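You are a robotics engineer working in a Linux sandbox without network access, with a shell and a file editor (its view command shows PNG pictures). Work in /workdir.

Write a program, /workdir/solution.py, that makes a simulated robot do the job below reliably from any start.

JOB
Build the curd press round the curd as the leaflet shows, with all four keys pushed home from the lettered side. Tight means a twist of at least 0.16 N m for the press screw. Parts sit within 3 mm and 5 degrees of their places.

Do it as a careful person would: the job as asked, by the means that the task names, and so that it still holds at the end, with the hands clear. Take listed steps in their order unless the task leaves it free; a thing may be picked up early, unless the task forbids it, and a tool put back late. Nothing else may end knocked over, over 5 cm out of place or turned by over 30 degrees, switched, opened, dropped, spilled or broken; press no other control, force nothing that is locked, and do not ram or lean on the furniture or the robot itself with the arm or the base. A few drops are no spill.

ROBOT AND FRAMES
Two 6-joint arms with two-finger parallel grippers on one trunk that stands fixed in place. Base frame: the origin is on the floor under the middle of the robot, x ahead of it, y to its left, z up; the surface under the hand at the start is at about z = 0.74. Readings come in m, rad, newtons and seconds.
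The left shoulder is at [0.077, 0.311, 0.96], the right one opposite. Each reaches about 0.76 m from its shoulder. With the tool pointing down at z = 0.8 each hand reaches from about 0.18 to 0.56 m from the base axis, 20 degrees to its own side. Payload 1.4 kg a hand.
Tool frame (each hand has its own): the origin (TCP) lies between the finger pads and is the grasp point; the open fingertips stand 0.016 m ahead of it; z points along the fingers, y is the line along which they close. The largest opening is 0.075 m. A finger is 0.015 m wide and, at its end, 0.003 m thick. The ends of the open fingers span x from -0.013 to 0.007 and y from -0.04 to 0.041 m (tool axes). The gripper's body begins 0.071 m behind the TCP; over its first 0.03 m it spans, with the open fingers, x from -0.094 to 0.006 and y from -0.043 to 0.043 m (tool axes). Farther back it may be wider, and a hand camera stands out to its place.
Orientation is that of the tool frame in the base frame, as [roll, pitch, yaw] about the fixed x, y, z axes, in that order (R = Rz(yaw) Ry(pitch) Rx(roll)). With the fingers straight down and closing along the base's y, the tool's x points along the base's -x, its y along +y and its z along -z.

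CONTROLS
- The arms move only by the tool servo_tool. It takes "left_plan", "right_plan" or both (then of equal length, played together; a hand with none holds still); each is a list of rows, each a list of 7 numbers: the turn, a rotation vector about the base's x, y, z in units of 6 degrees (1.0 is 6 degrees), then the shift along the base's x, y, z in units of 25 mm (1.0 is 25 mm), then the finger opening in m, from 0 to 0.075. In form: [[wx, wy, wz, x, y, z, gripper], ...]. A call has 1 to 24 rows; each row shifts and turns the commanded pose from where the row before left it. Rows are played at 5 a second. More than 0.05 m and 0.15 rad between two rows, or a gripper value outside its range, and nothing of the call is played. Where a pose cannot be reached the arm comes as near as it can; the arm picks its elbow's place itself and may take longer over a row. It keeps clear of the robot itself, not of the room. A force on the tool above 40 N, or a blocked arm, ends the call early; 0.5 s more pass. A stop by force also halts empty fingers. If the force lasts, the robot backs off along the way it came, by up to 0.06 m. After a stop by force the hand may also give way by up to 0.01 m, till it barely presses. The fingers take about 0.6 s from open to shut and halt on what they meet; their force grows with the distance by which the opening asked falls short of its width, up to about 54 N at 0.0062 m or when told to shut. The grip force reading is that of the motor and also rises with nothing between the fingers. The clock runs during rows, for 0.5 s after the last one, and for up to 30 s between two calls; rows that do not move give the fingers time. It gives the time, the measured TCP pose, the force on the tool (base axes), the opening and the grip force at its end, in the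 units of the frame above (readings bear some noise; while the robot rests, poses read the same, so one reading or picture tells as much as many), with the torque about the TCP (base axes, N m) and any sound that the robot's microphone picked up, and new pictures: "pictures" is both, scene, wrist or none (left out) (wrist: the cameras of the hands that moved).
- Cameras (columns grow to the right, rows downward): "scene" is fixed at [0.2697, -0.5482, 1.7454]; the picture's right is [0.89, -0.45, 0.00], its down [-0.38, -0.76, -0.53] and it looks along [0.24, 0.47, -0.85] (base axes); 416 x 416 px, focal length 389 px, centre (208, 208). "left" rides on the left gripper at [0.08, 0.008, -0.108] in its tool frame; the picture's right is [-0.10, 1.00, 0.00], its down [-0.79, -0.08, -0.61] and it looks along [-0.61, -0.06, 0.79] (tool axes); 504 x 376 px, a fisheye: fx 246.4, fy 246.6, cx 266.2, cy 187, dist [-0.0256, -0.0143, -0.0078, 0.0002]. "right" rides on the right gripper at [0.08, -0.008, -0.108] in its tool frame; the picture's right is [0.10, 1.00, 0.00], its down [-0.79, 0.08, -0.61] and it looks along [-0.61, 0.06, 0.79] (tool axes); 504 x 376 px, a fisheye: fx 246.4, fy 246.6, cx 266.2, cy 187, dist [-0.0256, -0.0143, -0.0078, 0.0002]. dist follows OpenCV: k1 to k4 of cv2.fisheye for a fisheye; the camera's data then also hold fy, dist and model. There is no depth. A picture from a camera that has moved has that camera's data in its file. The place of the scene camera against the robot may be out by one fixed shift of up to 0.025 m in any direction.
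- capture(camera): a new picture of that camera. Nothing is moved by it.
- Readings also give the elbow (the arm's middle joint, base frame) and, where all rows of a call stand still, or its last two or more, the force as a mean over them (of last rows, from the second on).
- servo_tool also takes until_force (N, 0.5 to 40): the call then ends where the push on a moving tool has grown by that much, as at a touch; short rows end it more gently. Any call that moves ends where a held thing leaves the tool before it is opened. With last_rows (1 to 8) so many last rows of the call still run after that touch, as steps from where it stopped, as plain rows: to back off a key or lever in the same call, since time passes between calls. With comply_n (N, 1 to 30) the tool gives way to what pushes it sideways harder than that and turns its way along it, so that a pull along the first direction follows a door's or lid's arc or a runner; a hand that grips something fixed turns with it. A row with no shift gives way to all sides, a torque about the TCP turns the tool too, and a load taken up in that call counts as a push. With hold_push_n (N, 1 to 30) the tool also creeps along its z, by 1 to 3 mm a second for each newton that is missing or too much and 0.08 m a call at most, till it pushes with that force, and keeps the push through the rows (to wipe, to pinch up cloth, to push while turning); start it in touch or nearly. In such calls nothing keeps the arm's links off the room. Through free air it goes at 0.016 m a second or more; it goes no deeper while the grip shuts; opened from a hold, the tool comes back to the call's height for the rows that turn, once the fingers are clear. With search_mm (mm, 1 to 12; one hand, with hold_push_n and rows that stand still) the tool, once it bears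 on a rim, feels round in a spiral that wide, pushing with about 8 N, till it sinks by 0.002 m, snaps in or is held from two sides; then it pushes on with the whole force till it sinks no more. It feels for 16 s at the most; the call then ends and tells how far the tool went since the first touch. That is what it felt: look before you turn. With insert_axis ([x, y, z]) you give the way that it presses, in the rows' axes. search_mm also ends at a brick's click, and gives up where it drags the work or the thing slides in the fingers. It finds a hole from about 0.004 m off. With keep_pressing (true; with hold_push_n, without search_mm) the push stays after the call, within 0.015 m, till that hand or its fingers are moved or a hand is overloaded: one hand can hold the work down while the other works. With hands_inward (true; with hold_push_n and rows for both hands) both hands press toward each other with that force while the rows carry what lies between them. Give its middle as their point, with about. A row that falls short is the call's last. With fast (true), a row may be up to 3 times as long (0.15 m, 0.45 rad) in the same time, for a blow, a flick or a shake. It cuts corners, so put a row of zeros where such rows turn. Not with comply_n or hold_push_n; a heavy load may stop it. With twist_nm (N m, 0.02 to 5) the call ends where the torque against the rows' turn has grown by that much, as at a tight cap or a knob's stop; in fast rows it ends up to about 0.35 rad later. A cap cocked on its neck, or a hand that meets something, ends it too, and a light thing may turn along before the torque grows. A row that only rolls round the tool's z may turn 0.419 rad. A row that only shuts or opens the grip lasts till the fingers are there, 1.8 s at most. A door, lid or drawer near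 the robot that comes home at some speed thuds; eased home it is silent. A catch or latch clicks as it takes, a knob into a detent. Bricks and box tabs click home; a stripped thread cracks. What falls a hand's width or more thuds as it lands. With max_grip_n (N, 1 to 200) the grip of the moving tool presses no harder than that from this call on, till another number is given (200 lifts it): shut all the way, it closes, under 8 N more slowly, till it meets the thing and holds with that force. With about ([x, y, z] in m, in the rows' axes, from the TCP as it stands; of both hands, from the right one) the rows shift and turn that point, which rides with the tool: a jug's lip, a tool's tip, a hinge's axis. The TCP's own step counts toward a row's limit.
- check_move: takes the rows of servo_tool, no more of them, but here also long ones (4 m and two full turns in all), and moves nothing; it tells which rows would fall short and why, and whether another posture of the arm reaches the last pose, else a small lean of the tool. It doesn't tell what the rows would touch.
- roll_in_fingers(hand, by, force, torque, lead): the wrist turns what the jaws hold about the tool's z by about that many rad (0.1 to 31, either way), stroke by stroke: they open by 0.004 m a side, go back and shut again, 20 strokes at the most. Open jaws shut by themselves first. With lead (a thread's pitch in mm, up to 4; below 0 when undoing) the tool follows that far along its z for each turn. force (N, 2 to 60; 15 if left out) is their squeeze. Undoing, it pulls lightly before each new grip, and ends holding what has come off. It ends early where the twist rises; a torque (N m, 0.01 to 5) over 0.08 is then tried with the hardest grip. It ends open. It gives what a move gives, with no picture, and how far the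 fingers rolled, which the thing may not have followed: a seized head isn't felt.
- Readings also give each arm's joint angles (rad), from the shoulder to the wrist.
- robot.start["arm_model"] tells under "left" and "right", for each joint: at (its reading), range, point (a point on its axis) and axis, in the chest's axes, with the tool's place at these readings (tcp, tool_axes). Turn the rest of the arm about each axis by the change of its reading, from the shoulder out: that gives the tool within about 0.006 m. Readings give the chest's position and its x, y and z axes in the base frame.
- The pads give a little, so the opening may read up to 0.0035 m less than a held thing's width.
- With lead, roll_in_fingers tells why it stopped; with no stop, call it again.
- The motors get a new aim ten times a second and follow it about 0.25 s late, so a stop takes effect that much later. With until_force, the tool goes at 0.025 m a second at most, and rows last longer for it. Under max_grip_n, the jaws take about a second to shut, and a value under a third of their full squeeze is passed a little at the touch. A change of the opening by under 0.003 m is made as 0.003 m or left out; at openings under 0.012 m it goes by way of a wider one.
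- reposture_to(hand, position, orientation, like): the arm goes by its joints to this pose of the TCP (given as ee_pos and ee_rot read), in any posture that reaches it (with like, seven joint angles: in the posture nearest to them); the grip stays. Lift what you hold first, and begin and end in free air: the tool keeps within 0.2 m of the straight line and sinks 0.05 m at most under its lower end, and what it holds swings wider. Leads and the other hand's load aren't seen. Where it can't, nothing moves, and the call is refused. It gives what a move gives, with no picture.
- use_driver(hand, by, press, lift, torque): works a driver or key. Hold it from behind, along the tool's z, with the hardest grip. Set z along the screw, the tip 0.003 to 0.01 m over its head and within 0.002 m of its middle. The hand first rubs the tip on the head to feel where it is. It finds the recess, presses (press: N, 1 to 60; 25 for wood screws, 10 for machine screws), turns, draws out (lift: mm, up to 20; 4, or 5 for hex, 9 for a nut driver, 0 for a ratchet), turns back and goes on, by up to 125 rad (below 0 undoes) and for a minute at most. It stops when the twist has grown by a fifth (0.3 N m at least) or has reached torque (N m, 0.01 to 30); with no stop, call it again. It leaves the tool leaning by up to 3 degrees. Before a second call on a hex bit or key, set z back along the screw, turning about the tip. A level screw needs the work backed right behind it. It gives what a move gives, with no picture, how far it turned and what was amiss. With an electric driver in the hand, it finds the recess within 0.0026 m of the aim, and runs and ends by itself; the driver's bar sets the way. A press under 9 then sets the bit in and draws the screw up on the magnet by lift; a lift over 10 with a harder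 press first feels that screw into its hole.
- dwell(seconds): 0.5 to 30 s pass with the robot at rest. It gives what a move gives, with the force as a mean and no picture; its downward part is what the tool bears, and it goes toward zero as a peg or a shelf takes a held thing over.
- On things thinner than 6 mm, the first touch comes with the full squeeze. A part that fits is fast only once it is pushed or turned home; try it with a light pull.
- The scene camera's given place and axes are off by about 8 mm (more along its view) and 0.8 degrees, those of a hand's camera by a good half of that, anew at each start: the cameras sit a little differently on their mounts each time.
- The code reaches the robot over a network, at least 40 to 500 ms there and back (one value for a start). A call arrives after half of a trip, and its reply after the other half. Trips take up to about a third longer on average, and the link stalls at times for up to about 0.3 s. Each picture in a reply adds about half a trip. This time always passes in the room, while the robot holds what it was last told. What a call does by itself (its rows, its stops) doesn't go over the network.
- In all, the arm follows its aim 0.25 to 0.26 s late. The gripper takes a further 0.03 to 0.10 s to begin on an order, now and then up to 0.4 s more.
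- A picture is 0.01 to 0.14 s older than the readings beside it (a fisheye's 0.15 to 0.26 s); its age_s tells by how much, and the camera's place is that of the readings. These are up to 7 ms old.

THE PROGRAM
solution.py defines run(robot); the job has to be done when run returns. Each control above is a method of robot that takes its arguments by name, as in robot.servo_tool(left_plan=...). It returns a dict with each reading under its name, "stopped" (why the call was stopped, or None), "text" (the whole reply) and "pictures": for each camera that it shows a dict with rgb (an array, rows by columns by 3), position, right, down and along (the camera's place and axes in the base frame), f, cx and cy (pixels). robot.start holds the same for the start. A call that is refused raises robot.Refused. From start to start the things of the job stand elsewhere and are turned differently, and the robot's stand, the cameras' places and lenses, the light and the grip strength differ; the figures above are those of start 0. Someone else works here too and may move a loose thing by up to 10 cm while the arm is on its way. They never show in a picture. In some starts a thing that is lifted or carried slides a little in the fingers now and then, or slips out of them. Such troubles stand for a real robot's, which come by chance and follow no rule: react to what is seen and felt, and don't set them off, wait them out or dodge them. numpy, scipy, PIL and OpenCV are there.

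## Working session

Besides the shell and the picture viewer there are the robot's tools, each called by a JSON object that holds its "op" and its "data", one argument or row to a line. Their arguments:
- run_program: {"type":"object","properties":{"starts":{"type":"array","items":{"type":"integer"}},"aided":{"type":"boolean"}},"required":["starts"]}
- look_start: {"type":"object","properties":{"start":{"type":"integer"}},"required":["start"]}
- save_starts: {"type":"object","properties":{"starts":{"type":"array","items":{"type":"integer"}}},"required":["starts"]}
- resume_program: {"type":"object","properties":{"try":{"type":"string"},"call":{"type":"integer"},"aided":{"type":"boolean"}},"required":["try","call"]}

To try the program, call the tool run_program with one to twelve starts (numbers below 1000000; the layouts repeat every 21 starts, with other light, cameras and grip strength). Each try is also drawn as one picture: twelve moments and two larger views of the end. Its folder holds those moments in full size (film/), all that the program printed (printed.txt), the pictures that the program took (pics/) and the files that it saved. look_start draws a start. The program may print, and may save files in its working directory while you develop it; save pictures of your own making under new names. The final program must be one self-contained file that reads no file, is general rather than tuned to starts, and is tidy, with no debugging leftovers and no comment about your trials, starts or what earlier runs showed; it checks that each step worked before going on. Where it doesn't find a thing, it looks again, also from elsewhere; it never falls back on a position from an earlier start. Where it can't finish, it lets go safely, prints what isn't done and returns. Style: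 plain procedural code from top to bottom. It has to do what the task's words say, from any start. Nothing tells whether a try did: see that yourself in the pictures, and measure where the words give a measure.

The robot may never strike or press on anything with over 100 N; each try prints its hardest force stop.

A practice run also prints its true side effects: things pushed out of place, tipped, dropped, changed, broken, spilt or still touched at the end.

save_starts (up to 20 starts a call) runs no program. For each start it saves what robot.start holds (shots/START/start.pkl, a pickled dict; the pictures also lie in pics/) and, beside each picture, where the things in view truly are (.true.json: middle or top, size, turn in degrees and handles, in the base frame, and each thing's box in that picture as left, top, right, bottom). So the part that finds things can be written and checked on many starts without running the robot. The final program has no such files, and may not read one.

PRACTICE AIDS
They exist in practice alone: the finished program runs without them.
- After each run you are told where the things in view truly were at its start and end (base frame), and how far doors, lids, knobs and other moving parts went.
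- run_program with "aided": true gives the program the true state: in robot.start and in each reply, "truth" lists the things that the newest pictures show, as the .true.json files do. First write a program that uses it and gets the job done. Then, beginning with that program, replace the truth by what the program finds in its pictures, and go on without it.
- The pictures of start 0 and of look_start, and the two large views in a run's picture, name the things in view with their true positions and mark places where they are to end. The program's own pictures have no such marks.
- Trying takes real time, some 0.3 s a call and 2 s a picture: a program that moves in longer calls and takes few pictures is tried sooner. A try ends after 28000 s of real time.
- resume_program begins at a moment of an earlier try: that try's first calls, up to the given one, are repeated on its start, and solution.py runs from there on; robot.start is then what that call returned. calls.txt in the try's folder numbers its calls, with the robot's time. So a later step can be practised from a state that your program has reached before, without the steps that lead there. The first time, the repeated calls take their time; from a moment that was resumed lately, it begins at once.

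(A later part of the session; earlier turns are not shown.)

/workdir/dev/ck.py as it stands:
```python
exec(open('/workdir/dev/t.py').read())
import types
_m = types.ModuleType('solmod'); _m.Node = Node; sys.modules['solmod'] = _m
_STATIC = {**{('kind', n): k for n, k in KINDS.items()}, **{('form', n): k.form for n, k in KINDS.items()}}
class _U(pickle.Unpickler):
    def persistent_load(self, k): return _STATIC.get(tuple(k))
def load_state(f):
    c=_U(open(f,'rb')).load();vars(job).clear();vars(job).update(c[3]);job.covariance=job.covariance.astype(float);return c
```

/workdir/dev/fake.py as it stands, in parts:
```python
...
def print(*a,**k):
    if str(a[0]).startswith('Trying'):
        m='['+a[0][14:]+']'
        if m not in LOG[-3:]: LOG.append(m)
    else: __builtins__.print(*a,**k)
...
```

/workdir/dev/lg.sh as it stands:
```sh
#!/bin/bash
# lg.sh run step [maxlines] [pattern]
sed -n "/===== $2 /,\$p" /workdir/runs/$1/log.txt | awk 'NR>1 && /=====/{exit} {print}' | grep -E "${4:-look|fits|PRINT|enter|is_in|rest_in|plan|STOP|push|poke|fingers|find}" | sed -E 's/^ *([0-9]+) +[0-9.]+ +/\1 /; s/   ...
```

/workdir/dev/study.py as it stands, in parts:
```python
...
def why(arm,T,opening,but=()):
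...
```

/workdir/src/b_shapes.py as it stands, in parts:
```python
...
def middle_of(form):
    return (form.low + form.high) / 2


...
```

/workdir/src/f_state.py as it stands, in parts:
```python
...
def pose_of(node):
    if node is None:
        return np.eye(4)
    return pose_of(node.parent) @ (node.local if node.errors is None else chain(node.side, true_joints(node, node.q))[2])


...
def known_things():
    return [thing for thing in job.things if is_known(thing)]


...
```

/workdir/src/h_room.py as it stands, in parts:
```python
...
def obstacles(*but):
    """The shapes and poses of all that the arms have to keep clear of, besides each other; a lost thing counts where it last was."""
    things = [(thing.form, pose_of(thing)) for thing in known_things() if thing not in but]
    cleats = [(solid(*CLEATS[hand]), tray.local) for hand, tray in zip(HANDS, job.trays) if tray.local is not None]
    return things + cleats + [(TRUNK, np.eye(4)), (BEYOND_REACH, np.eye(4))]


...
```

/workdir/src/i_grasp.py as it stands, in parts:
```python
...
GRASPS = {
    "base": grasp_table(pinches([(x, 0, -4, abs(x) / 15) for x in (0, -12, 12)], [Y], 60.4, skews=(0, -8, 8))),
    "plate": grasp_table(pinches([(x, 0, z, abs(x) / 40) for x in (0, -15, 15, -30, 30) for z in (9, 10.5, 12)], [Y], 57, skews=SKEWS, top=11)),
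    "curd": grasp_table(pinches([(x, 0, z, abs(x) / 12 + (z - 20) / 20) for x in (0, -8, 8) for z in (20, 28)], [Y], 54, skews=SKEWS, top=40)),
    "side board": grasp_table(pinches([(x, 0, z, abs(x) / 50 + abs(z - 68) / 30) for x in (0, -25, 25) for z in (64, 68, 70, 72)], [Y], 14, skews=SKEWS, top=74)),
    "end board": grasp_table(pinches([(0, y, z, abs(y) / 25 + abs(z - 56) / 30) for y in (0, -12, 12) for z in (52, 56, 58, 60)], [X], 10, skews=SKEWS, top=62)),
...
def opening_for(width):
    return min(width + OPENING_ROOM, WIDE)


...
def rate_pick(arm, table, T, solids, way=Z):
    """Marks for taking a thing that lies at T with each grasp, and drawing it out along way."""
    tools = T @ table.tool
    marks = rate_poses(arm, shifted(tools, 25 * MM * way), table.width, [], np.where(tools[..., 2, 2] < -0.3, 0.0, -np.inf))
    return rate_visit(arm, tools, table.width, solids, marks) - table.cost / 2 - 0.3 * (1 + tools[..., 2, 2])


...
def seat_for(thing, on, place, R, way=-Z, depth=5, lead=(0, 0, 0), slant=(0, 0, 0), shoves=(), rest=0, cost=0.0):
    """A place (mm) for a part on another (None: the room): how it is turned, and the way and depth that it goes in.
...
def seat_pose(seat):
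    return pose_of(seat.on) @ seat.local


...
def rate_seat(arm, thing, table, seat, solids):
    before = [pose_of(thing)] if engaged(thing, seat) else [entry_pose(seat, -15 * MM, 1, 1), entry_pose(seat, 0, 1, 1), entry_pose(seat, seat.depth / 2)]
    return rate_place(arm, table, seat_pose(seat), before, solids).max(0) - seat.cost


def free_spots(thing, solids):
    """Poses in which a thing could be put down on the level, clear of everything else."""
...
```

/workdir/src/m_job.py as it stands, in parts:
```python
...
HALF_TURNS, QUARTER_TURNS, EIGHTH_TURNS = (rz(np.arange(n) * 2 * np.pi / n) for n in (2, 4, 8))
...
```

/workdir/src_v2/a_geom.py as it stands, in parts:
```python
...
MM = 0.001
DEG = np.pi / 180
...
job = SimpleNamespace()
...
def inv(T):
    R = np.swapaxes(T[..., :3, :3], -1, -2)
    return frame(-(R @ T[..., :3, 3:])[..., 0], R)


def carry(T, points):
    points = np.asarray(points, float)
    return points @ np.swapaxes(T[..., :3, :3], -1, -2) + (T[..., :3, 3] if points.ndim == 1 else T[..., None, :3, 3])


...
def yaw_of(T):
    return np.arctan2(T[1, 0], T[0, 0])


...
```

```bash
cd /workdir && dev/lg.sh 017_start1 3 36 "look|fits|PRINT|enter|is_in|rest_in|plan|STOP|push|fingers|find"
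```

```text
57 plan curd left -0.0 direct pt [0. 0. 20.] lean 6 skew 0 seat [421. -1. 793.]
59 look l curd 0.74/352/5 d1.5,2.3 T d[2. -2. 1.] tilt 0 yaw 3.0
61 look l curd 0.79/405/4 d1.0,0.5 T d[2. -2. 0.] tilt 0 yaw 3.0
63 fingers l 0.0 -> 49.0 F 2.3 moved [0.2 0.1 -0.]
64 plan curd left -0.0 direct pt [-0.69 0. 20.95] lean 5 skew 0 seat [421. -1. 793.]
67 look l base 0.90/930/2 d0.8,0.1 T [0.8 -3. 41.5] est [0.9 -2. 49.3] tilt 2 yaw 0.0
68 look r base 0.75/1092/3 d0.9,0.2 T [0.8 -3. 41.5] est [0.8 -2. 49.3] tilt 2 yaw 0.0
70 look l base 0.88/871/0 d0.3,0.1 T [-0.5 -2.3 31.5] est [-0.4 -1.5 39.5] tilt 2 yaw 0.0
71 look r base 0.77/1066/4 d0.7,0.1 | plate! 0.39/254/1 d0.0,0.0 T [-0.5 -2.3 31.5] est [-0.4 -1.5 39.5] tilt 2 yaw 0.0
72 enter 1 foot [1.4 -0.6 9.2] rot [-0.4 -0.3 0.1] toe [1.4 -0.6 9.2] F [0. 0. 0.]
73 push 1 foot [1.4 -0.3 8.7] rot [-0.3 -0.4 0.1] F [0. 0. 0.]
74 push 7 foot [2.6 0.4 9.] rot [-0.2 -0.8 0.2] F [-0. -0. -1.5]
75 rest_in 2 foot [2.2 0.2 8.6] rot [-0.1 -0.6 -0.] F [0. 0. -2.6]
76 look l base 0.87/954/1 d0.6,0.1 T [1.2 -0.8 28.5] est [1.5 -0.1 36.4] tilt 0 yaw 0.0
77 look r base 0.77/1050/1 d0.1,0.1 | plate! 0.38/242/1 d0.0,0.0 T [1.2 -0.8 28.5] est [1.5 -0.1 36.4] tilt 0 yaw 0.0
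77 is_in False foot [1.7 -0.1 8.4] rot [-0.1 -0.5 -0.]
80 look l base 0.89/974/2 d0.7,0.1 T [0.7 1.1 30.5] est [1.3 1.3 38.2] tilt 0 yaw 0.0
81 look r base 0.77/1054/0 d0.1,0.0 | plate! 0.41/257/0 d0.0,0.0 T [0.7 1.1 30.5] est [1.3 1.3 38.2] tilt 0 yaw 0.0
82 enter 1 foot [2.3 -0. 9.6] rot [-0.1 -0.5 -0.] toe [2.3 -0. 9.6] F [0. 0. 0.]
83 push 1 foot [2. 0.5 8.3] rot [0. -0.4 -0.] F [0. 0. 0.]
84 push 7 foot [2.9 0.7 8.6] rot [-0.1 -0.7 -0.2] F [-0. -0. -1.5]
85 rest_in 2 foot [2.6 1.1 8.1] rot [-0.1 -0.5 -0.2] F [0. 0. -2.6]
86 look l base 0.86/952/1 d0.2,0.0 T [0.9 0.2 28.5] est [2.2 1. 36.] tilt 0 yaw 0.0
87 look r base 0.77/1055/0 d0.2,0.0 | plate! 0.40/244/1 d0.0,0.0 T [0.9 0.2 28.5] est [2.2 1. 36.] tilt 0 yaw 0.0
87 is_in False foot [2.4 0.9 8.] rot [-0.1 -0.5 -0.1]
90 look l base 0.88/1038/2 d0.8,0.1 T [-0.5 1.8 29.5] est [0.1 2. 36.9] tilt 0 yaw 0.0
91 look r base 0.77/1058/0 d0.2,0.0 | plate! 0.42/251/0 d0.0,0.0 T [-0.5 1.8 29.5] est [0. 2. 37.] tilt 0 yaw 0.0
92 enter 1 foot [1.2 1. 8.5] rot [-0.1 -0.2 0.2] toe [1.2 1. 8.5] F [0. 0. 0.]
93 push 1 foot [1.1 1. 8.3] rot [-0.1 -0.3 0.1] F [0. 0. 0.]
94 push 7 foot [1.4 0.9 8.9] rot [-0.2 -0.8 -0.1] F [-0. -0. -1.5]
95 rest_in 2 foot [0.1 1.7 8.7] rot [0. -0. -0.1] F [0. 0. -2.6]
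96 look l base 0.87/956/1 d0.6,0.1 | plate! 0.38/120/0 d0.0,0.0 T [-1.5 1.6 28.5] est [-0.1 1.9 36.3] tilt 0 yaw 0.0
97 look r base 0.77/1053/0 d0.0,0.0 T [-1.5 1.6 28.5] est [-0.1 1.9 36.3] tilt 0 yaw 0.0
97 is_in False foot [-0.1 1.9 8.3] rot [0. -0. -0.1]
100 look l base 0.89/872/0 d0.3,0.0 | plate! 0.44/116/0 d0.0,0.0 T [-2. -0.6 33.5] est [-0.9 0.1 40.3] tilt 0 yaw 0.0
101 look r base 0.78/1054/0 d0.0,0.0 | plate! 0.43/266/1 d0.0,0.0 T [-2. -0.6 33.5] est [-0.9 0.1 40.3] tilt 0 yaw 0.0
```

```bash
cd /workdir && python3 dev/zoom.py 017_start0 "plate" 2 62 70 69 82 && for s in 1 3 4 5 6 7 11; do dev/lg.sh 017_start$s 2 40 "is_in|plan|in hand" | tail -n 3 | tr '\n' ';'; dev/lg.sh 017_start$s 2 40 "look" | tail -1 | sed 's/.*T /T /'; done
```

```text
46 in hand [2.9 -0.2 19.6] [0.3 0.2 0.1];52 in hand [2.9 -0.2 19.5] [0.3 0.4 0.2];53 is_in True foot [0.2 0.1 1.1] rot [0.1 0.2 0.];T [-0. -0. 2.5] est [0.1 -0. 2.5] tilt 0 yaw 180.0
49 in hand [0.5 -0.1 20.4] [0.2 0. 0.];55 in hand [0.9 -0.1 19.8] [0.5 0.5 0.2];56 is_in True foot [0.4 -0.3 1.1] rot [-0.2 0.6 -0.];T [0.9 0.2 2.5] est [0.5 -0.1 2.4] tilt 0 yaw 180.0
50 in hand [0.8 -0. 19.7] [0. -0. 0.1];56 in hand [0.8 -0. 19.6] [0.1 0.1 0.2];57 is_in True foot [0.4 -0.3 1.1] rot [0.3 0.2 0.1];T [1.3 -0.8 2.5] est [0.3 -0.3 2.3] tilt 0 yaw 0.0
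46 in hand [7.7 0. 20.2] [0.2 0. -0.1];52 in hand [7.9 -0. 19.9] [0.3 0.5 -0.2];53 is_in True foot [-0.3 -0.1 0.8] rot [0. 0.2 0.2];T [0. 0. 2.5] est [-0.4 -0.2 2.3] tilt 0 yaw 0.0
48 in hand [1. -0.1 22.2] [0.4 -1.8 0.];54 in hand [0.7 -0.1 22.7] [0.4 -2.1 0.1];55 is_in True foot [-0.1 -0.3 0.1] rot [-0.1 0.3 -0.1];T [-1. -0.1 2.5] est [-0.1 -0.2 2.2] tilt 0 yaw 0.0
48 in hand [4.8 -0.1 21.3] [0.4 -0.4 0.];54 in hand [4.8 -0.1 21.2] [0.4 -0.3 0.];55 is_in True foot [0.1 -0.5 0.8] rot [-0.1 0.2 0.1];T [-0. -0. 2.5] est [-0.2 -0.4 2.6] tilt 0 yaw 0.0
49 in hand [1.8 -0.1 20.1] [0.2 -0.2 -0.];55 in hand [1.9 -0. 20.] [0.2 -0.1 0.];56 is_in True foot [0.7 -0.4 1.3] rot [-0. 0.4 -0.];T [-0. 0. 2.5] est [0.2 -0.1 2.5] tilt 0 yaw 180.0
```

View /workdir/tmp/a.png

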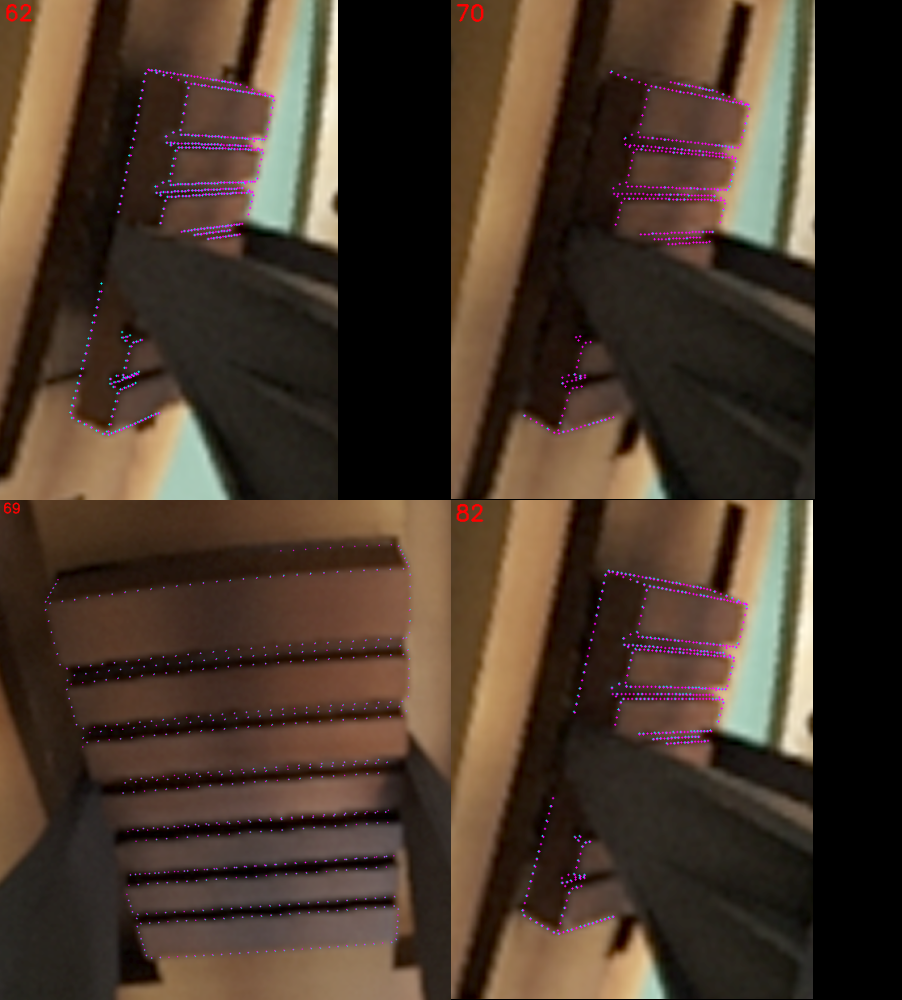

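```bash
cd /workdir && dev/lg.sh 017_start6 9 75 "look|fits|PRINT|enter|is_in|rest_in|plan|STOP|push|fingers|find" | sed 's/base [^|]*| //' | cut -c1-170
```

```text
285 plan pad left -2.14 staging pt [0. 4. 16.] lean 42 skew 0 seat [379. 327. 750.]
287 look l pad 0.66/64/5 d10.4,0.8 T d[-9. 5. 1.] tilt 90 yaw 91.0
289 look l pad 0.75/75/0 d0.8,0.3 T d[-11. 5. 1.] tilt 90 yaw 91.0
291 fingers l 0.0 -> 16.2 F 57.6 moved [0.9 0. 0.8]
293 look l pad 0.87/46/3 d0.9,2.0 T d[-11. 4. -0.] tilt 90 yaw 88.0
293 plan pad left -1.04 direct pt [-0.39 5.08 14.84] lean 43 skew 0 seat [421. -26. 857.]
296 look l pad 0.61/46/1 d1.4,0.2 T [-0.2 0.2 112.5] est [1.3 -1.5 103.5] tilt 172 yaw 95.0
297 look r pad 0.90/62/8 d8.5,1.8 T [-0.2 0.2 111.5] est [-0.1 0.8 111.5] tilt 172 yaw 95.0
299 look l pad 0.63/48/1 d0.5,3.2 T [1.3 -1.5 94.5] est [0.8 -0.4 94.7] tilt 173 yaw 95.0
300 look r pad 0.82/62/0 d1.2,1.1 T [1.3 -1.5 94.5] est [1. -0.7 93.6] tilt 173 yaw 95.0
301 enter 1 foot [3. 0.4 8.3] rot [-0.2 -9.2 0.1] toe [3.1 0.4 6.9] F [0. 0. 0.]
302 enter 2 foot [-0.9 -0. 6.2] rot [-0.5 -8.3 -0.1] toe [-0.8 -0. 5.] F [-1.3 -0. -1.]
303 enter 2 foot [-3.3 -1. 4.7] rot [-0.5 1. -0.3] F [-0. 0. -1.5]
304 push 1 foot [-0.9 -1.2 5.9] rot [-1. 0.3 -0.1] F [0. 0. 0.]
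305 push 7 foot [-0.4 -1.1 4.6] rot [-0.9 -0.1 -0.1] F [-0. 0. -1.5]
306 push 7 foot [-0.2 -1.5 3.8] rot [-0.8 -0.1 -0.3] F [-0. 0. -3.]
307 rest_in 2 foot [-1. -1.4 5.3] rot [-0.7 0.4 -0.4] F [0. -0. -1.1]
308 look l pad 0.53/36/1 d2.4,1.3 T [0.6 -2.7 87.5] est [0.6 -2.6 84.3] tilt 175 yaw 96.0
309 look r pad 0.83/42/2 d2.1,3.7 T [0.6 -2.7 87.5] est [0.6 -2.2 86.5] tilt 175 yaw 96.0
309 is_in False foot [-0.9 -2.2 5.2] rot [-2. -0.7 -0.5]
312 look l pad 0.67/48/1 d0.8,0.2 T [4. 0.3 95.5] est [3.9 0.3 94.4] tilt 174 yaw 96.0
313 look r pad 0.88/61/1 d0.5,0.4 T [4. 0.3 95.5] est [3.7 0.6 94.7] tilt 174 yaw 96.0
314 enter 1 foot [4. -0.1 8.1] rot [-0.3 -9.3 0.1] toe [4.1 -0.2 6.7] F [0. 0. 0.]
315 enter 2 foot [-1.9 -0.6 6.1] rot [-0.7 -8.4 -0.2] toe [-1.8 -0.6 4.8] F [-1.3 -0. -1.]
316 enter 2 foot [-2.6 -1.1 5.1] rot [-0.4 0.7 -0.2] F [-0. 0. -1.5]
317 push 1 foot [-1.7 -1.8 5.8] rot [-1. 0.3 -0.1] F [0. 0. 0.]
318 push 7 foot [-0.7 -1.4 4.7] rot [-1.1 -0.1 -0.2] F [-0. 0. -1.5]
319 push 7 foot [-0.6 -1. 3.9] rot [-0.8 0.3 -0.] F [-0. 0. -3.]
320 rest_in 2 foot [-1. -1.3 5.6] rot [-0.8 0.4 -0.3] F [0. -0. -1.1]
321 look l pad 0.77/36/0 d0.1,0.1 T [0.6 -2.7 87.5] est [0.4 -2.5 87.2] tilt 176 yaw 96.0
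322 look r pad 0.85/43/1 d0.3,0.4 T [0.6 -2.7 87.5] est [0.4 -2.5 87.] tilt 176 yaw 96.0
322 is_in False foot [-1.1 -2.7 5.3] rot [-0.5 0.2 -0.]
325 look l pad 0.71/48/0 d0.3,0.2 T [3.4 2.2 95.5] est [3.5 1.7 94.5] tilt 174 yaw 96.0
326 look r pad 0.80/61/1 d0.4,0.4 T [3.4 2.2 95.5] est [3.3 1.9 94.7] tilt 174 yaw 96.0
327 enter 1 foot [4.8 -0.2 8.6] rot [-0.5 -9.5 0.1] toe [4.9 -0.2 7.1] F [0. 0. 0.]
328 enter 2 foot [-1.1 -0.1 6.9] rot [-0.6 -8.7 -0.1] toe [-1. -0.1 5.5] F [-1.3 -0. -1.]
329 enter 2 foot [-2.8 -0.3 5.8] rot [-0.6 0.3 -0.2] F [0. -0. -1.5]
330 push 1 foot [-1.1 -0.7 6.9] rot [-0.9 0.1 -0.1] F [0. 0. 0.]
331 push 7 foot [-0.4 -0.9 5.3] rot [-1. -0. -0.2] F [0. -0. -1.5]
332 rest_in 2 foot [-0.8 -0.6 7.1] rot [-0.7 0.2 -0.] F [0. 0. -1.1]
333 look l pad 0.84/36/0 d0.1,0.0 T [0.1 -0.8 88.5] est [0.2 -1. 88.2] tilt 176 yaw 96.0
334 look r pad 0.85/49/1 d0.4,1.4 T [0.1 -0.8 88.5] est [0.1 -1. 87.8] tilt 176 yaw 96.0
334 is_in False foot [-0.5 -1.8 7.3] rot [1.2 0.6 -0.2]
337 look l pad 0.63/48/0 d0.1,0.6 T [2.7 1. 93.5] est [2. 1. 93.5] tilt 173 yaw 96.0
338 look r pad 0.81/62/1 d0.4,0.0 T [2.7 1. 93.5] est [1.9 1.2 93.5] tilt 173 yaw 96.0
339 enter 1 foot [3.2 -1.4 8.7] rot [-0.3 -9.7 0.1] toe [3.3 -1.4 7.3] F [0. 0. 0.]
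340 enter 2 foot [-1.8 -2.1 7.] rot [-0.7 -8.6 0.1] toe [-1.7 -2.1 5.7] F [-1.3 -0. -1.]
341 enter 2 foot [-3.5 -2.2 5.3] rot [-0.6 0.3 -0.4] F [0. -0. -1.5]
342 push 1 foot [-1.3 -3. 6.6] rot [-1.1 -0.2 -0.3] F [0. 0. 0.]
343 push 7 foot [-0.5 -3. 6.2] rot [-1.2 -0.4 -0.2] F [0. -0. -1.5]
344 rest_in 2 foot [-0.7 -2.2 6.3] rot [-0.8 -0.3 -0.] F [-0. 0. -1.1]
345 look l pad 0.74/36/0 d0.1,0.0 T [0.3 -1.7 87.5] est [-0.2 -1.3 87.5] tilt 175 yaw 96.0
346 look r pad 0.84/47/1 d0.4,1.1 T [0.3 -1.7 87.5] est [-0.2 -1.2 87.2] tilt 175 yaw 96.0
346 is_in False foot [-1.2 -2.3 5.6] rot [0.1 -0.4 -0.1]
349 look l pad 0.60/48/0 d0.2,0.9 T [4.7 1.5 94.5] est [3.6 1.3 93.7] tilt 172 yaw 96.0
350 look r pad 0.89/61/1 d0.3,0.1 T [4.7 1.5 94.5] est [3.5 1.5 93.8] tilt 172 yaw 96.0
351 enter 1 foot [5.2 -0.8 7.7] rot [-0.7 -9.6 -0.1] toe [5.3 -0.8 6.2] F [0. 0. 0.]
352 enter 2 foot [-1.7 -1.2 6.] rot [-1. -8.3 -0.4] toe [-1.6 -1.2 4.8] F [-1.3 -0. -1.]
353 enter 2 foot [1.2 -0.2 5.8] rot [-0.7 -0.3 -0.3] F [0. -0. -1.5]
354 push 1 foot [3.7 -0.6 6.7] rot [-0.9 -0.7 -0.1] F [0. 0. 0.]
355 push 7 foot [4. -0.2 5.3] rot [-1. -0.9 -0.1] F [0. -0. -1.5]
356 rest_in 2 foot [3.6 0.4 6.3] rot [-0.5 -0.6 0.1] F [-0. 0. -1.1]
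357 look l follow 0.74/296/23 d2.2,0.6 | pad 0.82/36/0 d0.2,0.0 T [5.9 0.8 88.5] est [5.4 0.9 88.3] tilt 176 yaw 97.0
358 look r pad 0.85/47/0 d0.3,0.1 T [5.9 0.8 88.5] est [5.3 0.9 87.9] tilt 176 yaw 97.0
358 is_in False foot [7. -0.2 7.4] rot [-0.4 0.2 -0.1]
359 PRINT Trying again: the pad did not go in
361 look r left t 0.79/206/13 d4.0,0.2 | right 0.95/214/3 d1.8,0.2 T [5.7 1.7 93.5] est [5.9 1.4 92.5] tilt 176 yaw 97.0
361 find base False 0.5 False
363 look r left t 0.84/114/6 d4.1,0.4 T [5.7 1.7 93.5] est [5.9 1.6 92.8] tilt 176 yaw 97.0
363 find base True 0.58 [423. -25. 765.]
363 PRINT Trying again: no hand can take the pad to its place
363 PRINT Trying again: no hand can take the pad to its place
363 PRINT Trying again: no hand can take the pad to its place
363 PRINT Trying again: no hand can take the pad to its place
363 PRINT The press is not finished: the pad could not be put in its place
```

```bash
cd /workdir && cat dev/ck.py; cat dev/study.py | head -60; ls runs/017_start6/v | tail -4; ls runs/017_start6/ck* | tail -2; cat dev/fake.py | head -80
```

```text
exec(open('/workdir/dev/t.py').read())
import types
_m = types.ModuleType('solmod'); _m.Node = Node; sys.modules['solmod'] = _m
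_STATIC = {**{('kind', n): k for n, k in KINDS.items()}, **{('form', n): k.form for n, k in KINDS.items()}}
class _U(pickle.Unpickler):
    def persistent_load(self, k): return _STATIC.get(tuple(k))
def load_state(f):
    c=_U(open(f,'rb')).load();vars(job).clear();vars(job).update(c[3]);job.covariance=job.covariance.astype(float);return c
exec(open('/workdir/dev/det.py').read().split('def detect_all')[0])
def world(s):
    S=survey(s);fresh(S[0]);job.trays=[];by={}
    for n,T,tilt in truth_poses(S):
        t=add_thing(NAME[n]);t.local=T;t.lost=False;t.tilt=tilt;by.setdefault(t.name,[]).append(t)
        if 'tray' in t.name: job.trays.append(t)
    for t in job.things:
        if t.name in('curd','plate','follower','beam') and t.tilt>2: t.local=settled(t,t.local)[0]
        if 'key' in t.name: t.local=frame(carry(t.local,middle_of(t.form)),job.trays[1].local[:3,:3]@rz(-np.pi/2))@frame(-middle_of(t.form))
    return by
H2=[rz(0),rz(np.pi)];H4=[rz(k*np.pi/2) for k in range(4)];K4=[ry(k*np.pi/2) for k in range(4)]
def steps(by):
    o=lambda n:sorted(by[n],key=lambda t:t.local[0,3]) if n in by else []
    L=[(by['plate'][0],[((0,0,-3),R) for R in H2],-Z,3),(by['curd'][0],[((0,0,8),R) for R in H2],-Z,5)]
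    L+=[(o('side board')[0],[((0,-37.4,-12),H2[0])],-Z,12),(o('side board')[1],[((0,37.4,-12),H2[1])],-Z,12)]
    L+=[(t,[((50*s,0,0),R) for R in H2],-Z,62) for t,s in zip(o('end board'),(1,-1))]
    L+=[(by['follower'][0],[((0,0,48),R) for R in H2],-Z,14)]
    L+=[(t,[((0,0,71),rz(a)) for a in np.arange(0,6.28,np.pi/2)],-Z,8) for t in o('pad')]
    L+=[(t,[((100*s,0,-32),R) for R in H2],-Z,32) for t,s in zip(o('upright'),(1,-1))]
    for t,s in zip(o('long key'),(1,-1)):
        L+=[(t,[((100*s,-65-30,-18.7),R) for R in K4],Y,58),(t,[((100*s,-65,-18.7),R) for R in K4],Y,15)]
    L+=[(by['beam'][0],[((0,0,100.5),R) for R in H2],-Z,46)]
    L+=[(t,[((100*s,-20,127.5),R) for R in K4],Y,31) for t,s in zip(o('short key'),(1,-1))]
    return L
def trial(s,x,y,yaw,only=None,verbose=False):
    by=world(s);base=by['base'][0];out=[]
    for dy in sorted(np.arange(-.1,.1,.005),key=abs):
        B=frame([x,y+dy,.785],rz(yaw*DEG))
        if clearance(carry(B,BASE.points[::5])[None]+.005*Z,0,[(t.form,t.local) for t in job.things if t is not base],.03)[0]>.0049 and clearance(carry(B,BASE.points[::5])[None]+.02*Z,0,[(t.form,shifted(t.local,.015*Z)) for t in job.things if t is not base],.03)[0]>.015: break
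    base.local=B;out.append(f'y{B[1,3]:.3f}')
    for t,places,way,depth in steps(by):
        seats=[seat_on(base,p,R,way,depth) for p,R in places]
        msg=t.name[:2]
        for _ in range(3*(only is None or t.name in only)):
            try: P=plan_move(t,seats)
            except Trouble: msg+='X';break
            msg+=f'{P.arm.name[0].upper()}{abs(P.mark):.1f}'
            if verbose:
                T0=t.local@P.grasp.tool[0];T1=seat_pose(P.seat)@P.grasp.gripped[0]
                print(t.name,round(P.mark,2),'pt',np.round(carry(P.grasp.gripped[0],PAD_POINT*Z)/MM),'lean',round(np.arccos(-T0[2,2])/DEG),round(np.arccos(-T1[2,2])/DEG),'camlow',T0[2,0]<0,T1[2,0]<0,T1[:3,3],posture(P.arm,T1).round(2))
            t.local=seat_pose(P.seat)
            if P.seat.final: break
        else: msg+='!'
        if only is None or t.name in only: out.append(msg)
        if msg[-1] in 'X!': t.local=seat_pose(seats[0])
        t.seat=seats[0]
    return out
def why(arm,T,opening,but=()):
    q=posture(arm,T)
    if leeway(q)<0: return f'IK{leeway(q):.2f} {q.round(1)}'
    _,points,U=chain(arm.side,true_joints(arm,q));balls=gripper_balls(opening)
    links=[points[2]+s*(points[3]-points[2]) for s in (0,.25,.5,.75,1)]
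    C=carry(pose_of(arm.parent),np.vstack([carry(U,balls[:,:3]),links]));r=np.r_[balls[:,3],[.055]*5]
    names=['table']+[t.name for t in job.things if t.local is not None and t not in but]+['cleat','cleat','trunk','far']
    R=np.array([clearance(C[:,None],r[:,None],[])]+[clearance(C[:,None],r[:,None],[o]) for o in obstacles(*but)])
    k,i=np.unravel_index(R.argmin(),R.shape)
    return f'lw{leeway(q):.2f} {R.min()/MM:.1f} {names[k]} {(balls[i]/MM).round() if i<len(balls) else "link"}'
0361.pkl
0361r.jpg
0363.pkl
0363r.jpg
runs/017_start6/ck_0285.pkl
runs/017_start6/ck_0293.pkl
# kinematic stand-in for the robot: checks planning and control flow, no pictures
exec(open('/workdir/dev/study.py').read().split('H2=')[0])
class Fake:
    def __init__(s,start):
        s.start=start;s.T={h:read_pose(start,h) for h in HANDS};s.w={h:.075 for h in HANDS};s.t=0;s.calls=0;s.pics=0
    def servo_tool(s,left_plan=None,right_plan=None,**o):
        for h,p in zip(HANDS,(left_plan,right_plan)):
            for r in p or []:
                six=np.array(r[:6])*ROW_UNITS;assert norm(six[:3])<.15 and norm(six[3:])<.05
                s.T[h]=nudged(s.T[h],six);s.w[h]=r[6] if r[6]>0 else s.width;s.t+=.2
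        s.t+=.8;s.calls+=1;r={'stopped':None}
        for h in HANDS:
            r[h+'_ee_pos']=s.T[h][:3,3];r[h+'_ee_rot']=Rotation.from_matrix(s.T[h][:3,:3]).as_euler('xyz');r[h+'_gripper_width']=s.w[h]
            r[h+'_contact_force']=r[h+'_ft_torque']=[0,0,0];r[h+'_joint angles']=None
        return r
JOINT_FLEX=JOINT_FLEX*0;JOINT_BACKLASH=JOINT_BACKLASH*0;JOINT_STICKING=JOINT_STICKING*1e-3;JOINT_STIFFNESS=JOINT_STIFFNESS*1e4
LOG=[]
def look(arm,*things):
    job.robot.pics+=1;return [t for t in things if is_known(t)]
def observe(v,t): pass
def keyhole_signs(v,b): return [(1,5)]
_take=take
def take(arm,thing,grasp):
    job.robot.width=grasp.width[0];_take(arm,thing,grasp)
_plan=plan_move
def plan_move(thing,seats):
    t0=time.time();P=_plan(thing,seats)
    if thing.parent not in job.arms: LOG.append(f"{thing.name[:2]}{P.arm.name[0].upper()}{abs(P.mark):.1f}"+('' if P.seat in seats else '>'))
    return P
_poke=poke
def poke(key):
    job.robot.width=0;_poke(key);LOG.append('poke')
_bv=best_view
def best_view(arm,points,slant,screens=()):
    c,T=_bv(arm,points,slant,screens)
    if len(screens): LOG.append(f'w{c:.1f}')
    return c,T
_install=install
def install(thing,seats):
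    only=os.environ.get('ONLY')
    if only and thing.name not in only.split(','):
        attach(thing,seats[0].on,seats[0].local,np.zeros((6,6)));thing.seat=seats[0];return
    try: _install(thing,seats)
    except Trouble:
        LOG.append('FAIL');attach(thing,seats[0].on,seats[0].local,np.zeros((6,6)));thing.seat=seats[0]
        for a in job.arms: a.held=None
def print(*a,**k):
    if str(a[0]).startswith('Trying'):
        m='['+a[0][14:]+']'
        if m not in LOG[-3:]: LOG.append(m)
    else: __builtins__.print(*a,**k)
def setup(s,flip=False):
    by=world(s);R=Fake(survey(s)[0]);job.robot=R;job.base=by['base'][0];job.trays.sort(key=lambda t:t.name)
    if flip: job.base.local=job.base.local@frame(R=rz(np.pi))
    for a in job.arms: a.q_seen,a.command,a.opening,a.slack=a.q,a.q,WIDE,np.zeros(6)
    if 'pad' not in by: t=add_thing('pad',1);t.lost=False;t.local=frame([.4,.25,.75])
    if 'screw' not in by: t=add_thing('screw',-1);t.lost=False;t.local=frame([.39,-.35,.7615],rz(1.0)@ON_SIDE)
    for t in parts('pad'): lay(t,t.local)
    return R
if __name__=='__main__':
    for s in map(int,sys.argv[1:]):
        t0=time.time();LOG.clear();R=setup(s%100,s>=100)
        build()
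        print(s,' '.join(LOG),f'| {R.t:.0f}s {R.calls}c {R.pics}p cpu{time.time()-t0:.0f}',flush=True)
```

```bash
cd /workdir && cat > tmp/q.py <<'E'
exec(open('/workdir/dev/ck.py').read())
exec('def why'+open('/workdir/dev/study.py').read().split('def why')[1])
import glob
def last(run): return load_state(sorted(glob.glob(f'runs/{run}/v/*.pkl'))[-1])
last('017_start6')
pad=[t for t in job.things if t.name=='pad'][0]
print(pad.parent.name,pad.local.round(3),pad.parent.grip_width)
solids=obstacles(pad);sp=free_spots(pad,solids);print(len(sp))
for T in sp[:8]: print(T[:3,3].round(3),T[2,2].round(1),why(pad.parent,T@inv(pad.local),0.027,[pad]))
for run,name in(('017_start5','upright'),('017_start3','screw'),('017_start7','screw')):
    last(run);print(run)
    for t in job.things:
        if t.name==name:
            print(name,t.lost,getattr(t,'mark',0),None if t.local is None else (pose_of(t).round(3)))
E
python3 tmp/q.py
```

```text
left [[ 0.021 -0.638  0.77  -0.004]
 [-0.999  0.005  0.032 -0.   ]
 [-0.024 -0.77  -0.637  0.017]
 [ 0.     0.     0.     1.   ]] 0.018000000000000002
120
[ 0.48  -0.207  0.74 ] 1.0 IK-0.86 [ 0.8  1.2  1.4 -0.3  1.2  2.9]
[0.473 0.207 0.75 ] 1.0 lw0.36 -18.6 left tray [-78. -34. -76.  20.]
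[0.379 0.327 0.75 ] 1.0 lw0.38 -8.3 table [-78. -34. -76.  20.]
[0.367 0.154 0.75 ] 1.0 IK-1.00 [ 0.6  nan  nan  nan  1.9 -0.2]
[0.447 0.351 0.75 ] 1.0 IK-0.30 [-0.5  1.6  0.4  1.8  1.   0.6]
[ 0.471 -0.146  0.74 ] 1.0 IK-1.00 [0.8 nan nan nan 1.5 0. ]
[0.393 0.339 0.75 ] 1.0 IK-0.71 [ 0.1  1.   2.9 -1.6  1.9 -2.8]
[ 0.468 -0.181  0.74 ] 1.0 IK-0.93 [ 0.8  1.1  1.6 -0.5  1.3  3. ]
017_start5
upright False 0.70107653636114 [[-0.005 -0.989 -0.151  0.49 ]
 [ 0.007  0.151 -0.989 -0.228]
 [ 1.    -0.006  0.006  0.762]
 [ 0.     0.     0.     1.   ]]
upright False 0.6061110011712192 [[-0.003 -0.988 -0.152  0.542]
 [ 0.005  0.152 -0.988 -0.235]
 [ 1.    -0.004  0.004  0.762]
 [ 0.     0.     0.     1.   ]]
017_start3
screw False 0.6406408559522924 [[ 0.95  -0.001  0.313  0.328]
 [ 0.313 -0.038 -0.949 -0.38 ]
 [ 0.013  0.999 -0.035  0.763]
 [ 0.     0.     0.     1.   ]]
017_start7
screw True 0.6508014913206345 [[ 0.056  0.074  0.996  0.343]
 [ 0.99  -0.134 -0.045 -0.395]
 [ 0.13   0.988 -0.081  0.763]
 [ 0.     0.     0.     1.   ]]
```

```bash
cd /workdir && cat > dev/dbg.py <<'E'
exec(open('/workdir/dev/ck.py').read())
exec('def why'+open('/workdir/dev/study.py').read().split('def why')[1])
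import glob,collections
def last(run): return load_state(sorted(glob.glob(f'/workdir/runs/{run}/v/*.pkl'))[-1])
def named(n): return [t for t in job.things if t.name==n]
def reasons(arm,thing,T,col='tool'):
    tb=GRASPS[thing.name];c=collections.Counter()
    for G,w in zip(getattr(tb,col),tb.width):
        if (T@G)[2,2]<-.3:
            r=why(arm,T@G,opening_for(w),[thing])
            if r.startswith('IK'): c['IK']+=1
            else:
                p=r.split(' ',2); c['ok' if float(p[1])>-1 and float(p[0][2:])>.03 else 'lw' if float(p[1])>-1 else p[2]]+=1
    return c.most_common(8)
def scene():
    for t in known_things(): print(t.name,(carry(pose_of(t),middle_of(t.form))/MM).round(),round(yaw_of(pose_of(t))/DEG),'lost'*t.lost,end='; ')
    print()
E
cat > tmp/q.py <<'E'
exec(open('/workdir/dev/dbg.py').read())
for run,name in(('017_start5','upright'),('017_start3','screw'),('017_start7','screw')):
    last(run);print(run);scene()
    t=named(name)[0];a=job.arms[1]
    print(reasons(a,t,pose_of(t)), np.isfinite(rate_pick(a,GRASPS[name],pose_of(t),obstacles(t))).sum(1))
E
python3 tmp/q.py
```

```text
017_start5
left tray [481. 246. 745.] -2 ; right tray [ 472. -350.  745.] -9 ; base [421. -25. 765.] -15 ; side board [411. -61. 810.] -15 ; side board [430.  11. 810.] 165 ; end board [468. -38. 816.] -15 ; end board [372. -12. 817.] -14 ; curd [419. -24. 813.] 165 ; plate [420. -25. 787.] -15 ; follower [420. -24. 849.] -16 ; pad [419. -25. 864.] -15 ; long key [ 415. -225.  757.] -99 ; long key [ 407. -275.  758.] -98 ; short key [ 376. -321.  758.] -99 ; short key [ 369. -371.  758.] -99 ; upright [ 477. -316.  763.] 126 ; upright [ 528. -323.  762.] 125 ; holder [ 370. -434.  760.] -9 ; beam [ 610. -438.  757.] 82 ; screw [ 395. -437.  762.] 156 ; 
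[('ok', 147), ('table [-78. -34. -76.  20.]', 22), ('right tray [  87.    0. -117.   28.]', 21), ('IK', 18), ('screw [-78. -34. -76.  20.]', 16), ('screw [-58. -29. -50.  12.]', 10), ('right tray [-78. -34. -76.  20.]', 8), ('right tray [-78.  34. -76.  20.]', 5)] [147 148 148]
017_start3
left tray [487. 324. 745.] -1 ; right tray [ 490. -328.  745.] -8 ; base [421.   1. 765.] -15 ; side board [411. -35. 810.] -15 ; side board [430.  37. 810.] 165 ; end board [469. -12. 816.] -15 ; end board [372.  14. 816.] -14 ; curd [420.   1. 813.] 165 ; plate [421.   1. 787.] -15 ; follower [420.   0. 850.] 165 ; pad [421.  -0. 867.] 75 ; long key [315.  -4. 768.] -14 ; long key [510. -56. 767.] -14 ; short key [322.  16. 912.] -15 ; short key [516. -35. 912.] -15 ; upright [519. -25. 842.] 166 ; upright [324.  26. 842.] 166 ; holder [ 389. -413.  760.] -8 ; beam [421.   1. 897.] -15 ; screw [ 338. -411.  762.] 18 ; 
[('IK', 15), ('holder [ 1. 34.  8.  2.]', 5)] [0 0 0]
017_start7
left tray [428. 345. 745.] -3 ; right tray [ 413. -272.  746.] -3 ; base [422.  -1. 765.] -15 ; side board [412. -38. 810.] -15 ; side board [431.  35. 810.] 165 ; end board [470. -15. 816.] -16 ; end board [374.  11. 816.] 165 ; curd [422.  -1. 813.] -15 ; plate [422.  -1. 787.] -15 ; follower [421.  -1. 849.] -14 ; pad [422.  -1. 867.] -14 ; long key [317.  -6. 768.] -14 ; long key [510. -58. 767.] -14 ; short key [324.  15. 913.] -15 ; short key [518. -37. 911.] -14 ; upright [520. -27. 841.] 165 ; upright [325.  25. 842.] 166 ; holder [ 321. -367.  761.] -3 ; beam [423.  -1. 897.] -15 ; screw [ 375. -397.  760.] 87 lost; 
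[('IK', 18), ('ok', 2)] [1 1 2]
```

```bash
cd /workdir && cat > tmp/q.py <<'E'
exec(open('/workdir/dev/dbg.py').read())
last('017_start5')
t=named('upright')[0];base=job.base
seats=[seat_for(t,base,(100,0,-32),R,-Z,32,(3,3,0),(7,7,0),[(3,3,0)]) for R in HALF_TURNS]
tb=GRASPS['upright'];solids=obstacles(t)
for a in job.arms:
    print(a.name,(a.errors[:6]/DEG).round(1),pose_of(a.parent)[:3,3].round(3))
    pick=rate_pick(a,tb,pose_of(t),solids).max(0)
    for s in seats:
        pl=rate_seat(a,t,tb,s,solids);print(np.isfinite(pl).sum(),pl.max(),(pl+pick).max(),reasons(a,t,seat_pose(s),'gripped'))
        print([ (int(np.arccos(-G[2,2])/DEG)) for G in tb.gripped[np.isfinite(pl)]][::4])
    print([ (int(np.arccos(-G[2,2])/DEG)) for G in tb.gripped[np.isfinite(pick)]][::6])
print(len(free_spots(t,solids)))
E
python3 tmp/q.py
```

```text
left [-0.9  1.3  0.   0.3 -1.5 -0.4] [0.063 0.3   0.964]
34 -0.0453062825571612 -inf [('IK', 408), ('end board [  87.    0. -117.   28.]', 44), ('ok', 37), ('base [  87.    0. -117.   28.]', 1)]
[36, 24, 29, 39, 26, 42, 29, 45, 32]
34 -0.0453062825571612 -inf [('IK', 408), ('end board [  87.    0. -117.   28.]', 44), ('ok', 37), ('base [  87.    0. -117.   28.]', 1)]
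[36, 24, 29, 39, 26, 42, 29, 45, 32]
[]
right [ 0.8  1.  -0.4  0.5  1.2 -0.5] [ 0.067 -0.301  0.96 ]
55 -0.019828074832448372 -inf [('IK', 385), ('ok', 59), ('end board [  87.    0. -117.   28.]', 44), ('base [  87.    0. -117.   28.]', 1), ('lw', 1)]
[36, 24, 11, 29, 18, 42, 29, 18, 45, 32, 21, 48, 36, 24]
55 -0.019828074832448372 -inf [('IK', 385), ('ok', 59), ('end board [  87.    0. -117.   28.]', 44), ('base [  87.    0. -117.   28.]', 1), ('lw', 1)]
[36, 24, 11, 29, 18, 42, 29, 18, 45, 32, 21, 48, 36, 24]
[90, 72, 54, 57, 75, 90, 72, 42, 59, 78, 87, 69, 42, 59, 78, 87, 69, 45, 63, 81, 84, 66, 45, 63, 81]
30
```

```bash
cd /workdir && sed -n '/^ *18[5-9] /,/^ *215 /p' runs/017_start6/log.txt | grep -vE "in hand|CHECK" | sed -E 's/^ *([0-9]+) +[0-9.]+ +/\1 /; s/  +/ /g; s/\[ /[/g' | cut -c1-200 | head -50
```

```text
185 push 7 foot [-1. 0. 1.9] rot [0. 0.1 -0.1] F [-0. 0. -1.5]
186 rest_in 2 foot [-1.6 0.9 1.7] rot [0. 0.1 -0.1] F [0. -0. -1.]
187 look l base 0.81/893/6 d0.4,0.3 | end bo 0.73/97/4 d0.6,0.6 T [49.3 0.6 31.6] est [49.1 1. 32.5] tilt 0 yaw -91.0
188 look r base 0.87/377/0 d0.1,0.0 | end bo 0.83/31/0 d0.3,0.1 T [49.3 0.6 31.6] est [49.1 1.1 32.2] tilt 0 yaw -91.0
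188 is_in True foot [-1. 1.5 1.2] rot [0.7 0. -0.1]
189 fingers l 19.0 -> 18.8 F 0.2 moved [0.3 0.8 -0.2]
190 move l at [472. -25. 899.] len 45 err [-0.2 -0.2 -0.2] w 18.8
191 look l base 0.82/791/3 d0.6,0.2 | end bo 0.74/215/1 d1.3,1.2 T [49.3 0.6 31.6] est [48.7 0.8 33.4] tilt 0 yaw -91.0
192 look r base 0.88/377/0 d0.0,0.0 | end bo 0.76/86/2 d5.7,3.0 T [49.3 0.6 31.6] est [48.1 1.3 27.8] tilt 0 yaw -91.0
192 fits True foot [-3.4 1.6 -3.2] rot [0.4 2.7 -0.7] [0.74 0.72] -> foot [-0.2 0. 0.4] rot [-0.4 -0.7 -1.1]
192 ===== 7 end board
192 plan end board left -0.87 direct pt [0. 0. 60.] lean 25 skew 6 seat [372. -11. 785.]
193 move l at [586. 164. 858.] len 223 err [0.7 1. -1.3] w 18.8
194 look l end bo 0.53/164/3 d11.6,1.7 T d[-10. 10. -0.] tilt 0 yaw -90.0
194 PRINT Trying again: the end board lies otherwise than was thought
194 plan end board left -0.96 direct pt [0. 0. 60.] lean 24 skew 6 seat [371. -11. 785.]
195 move l at [595. 156. 859.] len 15 err [-0.6 0.4 -2. ] w 18.8
196 look l end bo 0.65/239/13 d5.0,0.8 T d[-12. 13. -0.] tilt 0 yaw -90.0
197 move l at [600. 142. 838.] len 26 err [0.4 -0.3 1.9] w 18.8
198 look l end bo 0.58/229/14 d2.6,0.6 T d[-12. 13. -0.] tilt 0 yaw -90.0
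199 move l at [606. 136. 826.] len 19 err [4.4 1.2 6.1] w 18.8
200 move l at [604. 135. 826.] len 8 err [2.6 0.4 6.3] w 18.8
201 move l at [606. 135. 825.] len 7 err [4.3 0. 5.4] w 18.8
202 move l at [605. 134. 825.] len 7 err [3.9 -0.5 5. ] w 18.8
203 fingers l 0.0 -> 0.0 F 43.4 moved [-10.3 0.4 -17.1]
204 fingers l 19.0 -> 18.8 F 0.1 moved [5.8 -0.4 2. ]
205 move l at [580. 154. 838.] len 56 err [-15.2 -1. -22.8] w 19.0
205 PRINT Trying again: the left arm is held up
205 plan end board left -0.94 direct pt [0. 0. 60.] lean 23 skew 6 seat [371. -11. 785.]
206 move l at [599. 153. 865.] len 28 err [3. 1. 4.2] w 19.0
207 look l end bo! 0.11/149/3 d0.0,0.0 T d[-24. 11. -0.] tilt 0 yaw -92.0
208 move l at [595. 151. 859.] len 5 err [-1.5 -1.1 -1.7] w 19.0
208 PRINT Trying again: the end board is not where it was
209 move l at [420. 149. 1000.] len 224 err [0.1 -1.4 -0.3] w 75.0
210 look l left t 0.70/264/34 d2.5,0.7 | right 0.71/305/9 d4.2,0.4 | base 0.82/716/7 d1.3,0.1 T d[-24. 11. -0.] tilt 0 yaw -92.0
210 find end board True 0.56 [584. 138. 781.]
210 plan end board left -0.86 direct pt [0. 0. 60.] lean 25 skew 6 seat [372. -12. 786.]
211 move l at [579. 161. 859.] len 215 err [-0.2 0.2 -0.4] w 18.5
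212 look l end bo 0.65/234/2 d0.8,1.1 T d[-4. 4. 0.] tilt 0 yaw -92.0
213 move l at [578. 150. 835.] len 26 err [-2.1 -0. -0.7] w 18.5
214 look l end bo 0.73/187/3 d1.2,0.4 T d[-4. 4. 0.] tilt 0 yaw -92.0
215 move l at [581. 143. 820.] len 18 err [-1.5 0.2 1.3] w 18.5
```

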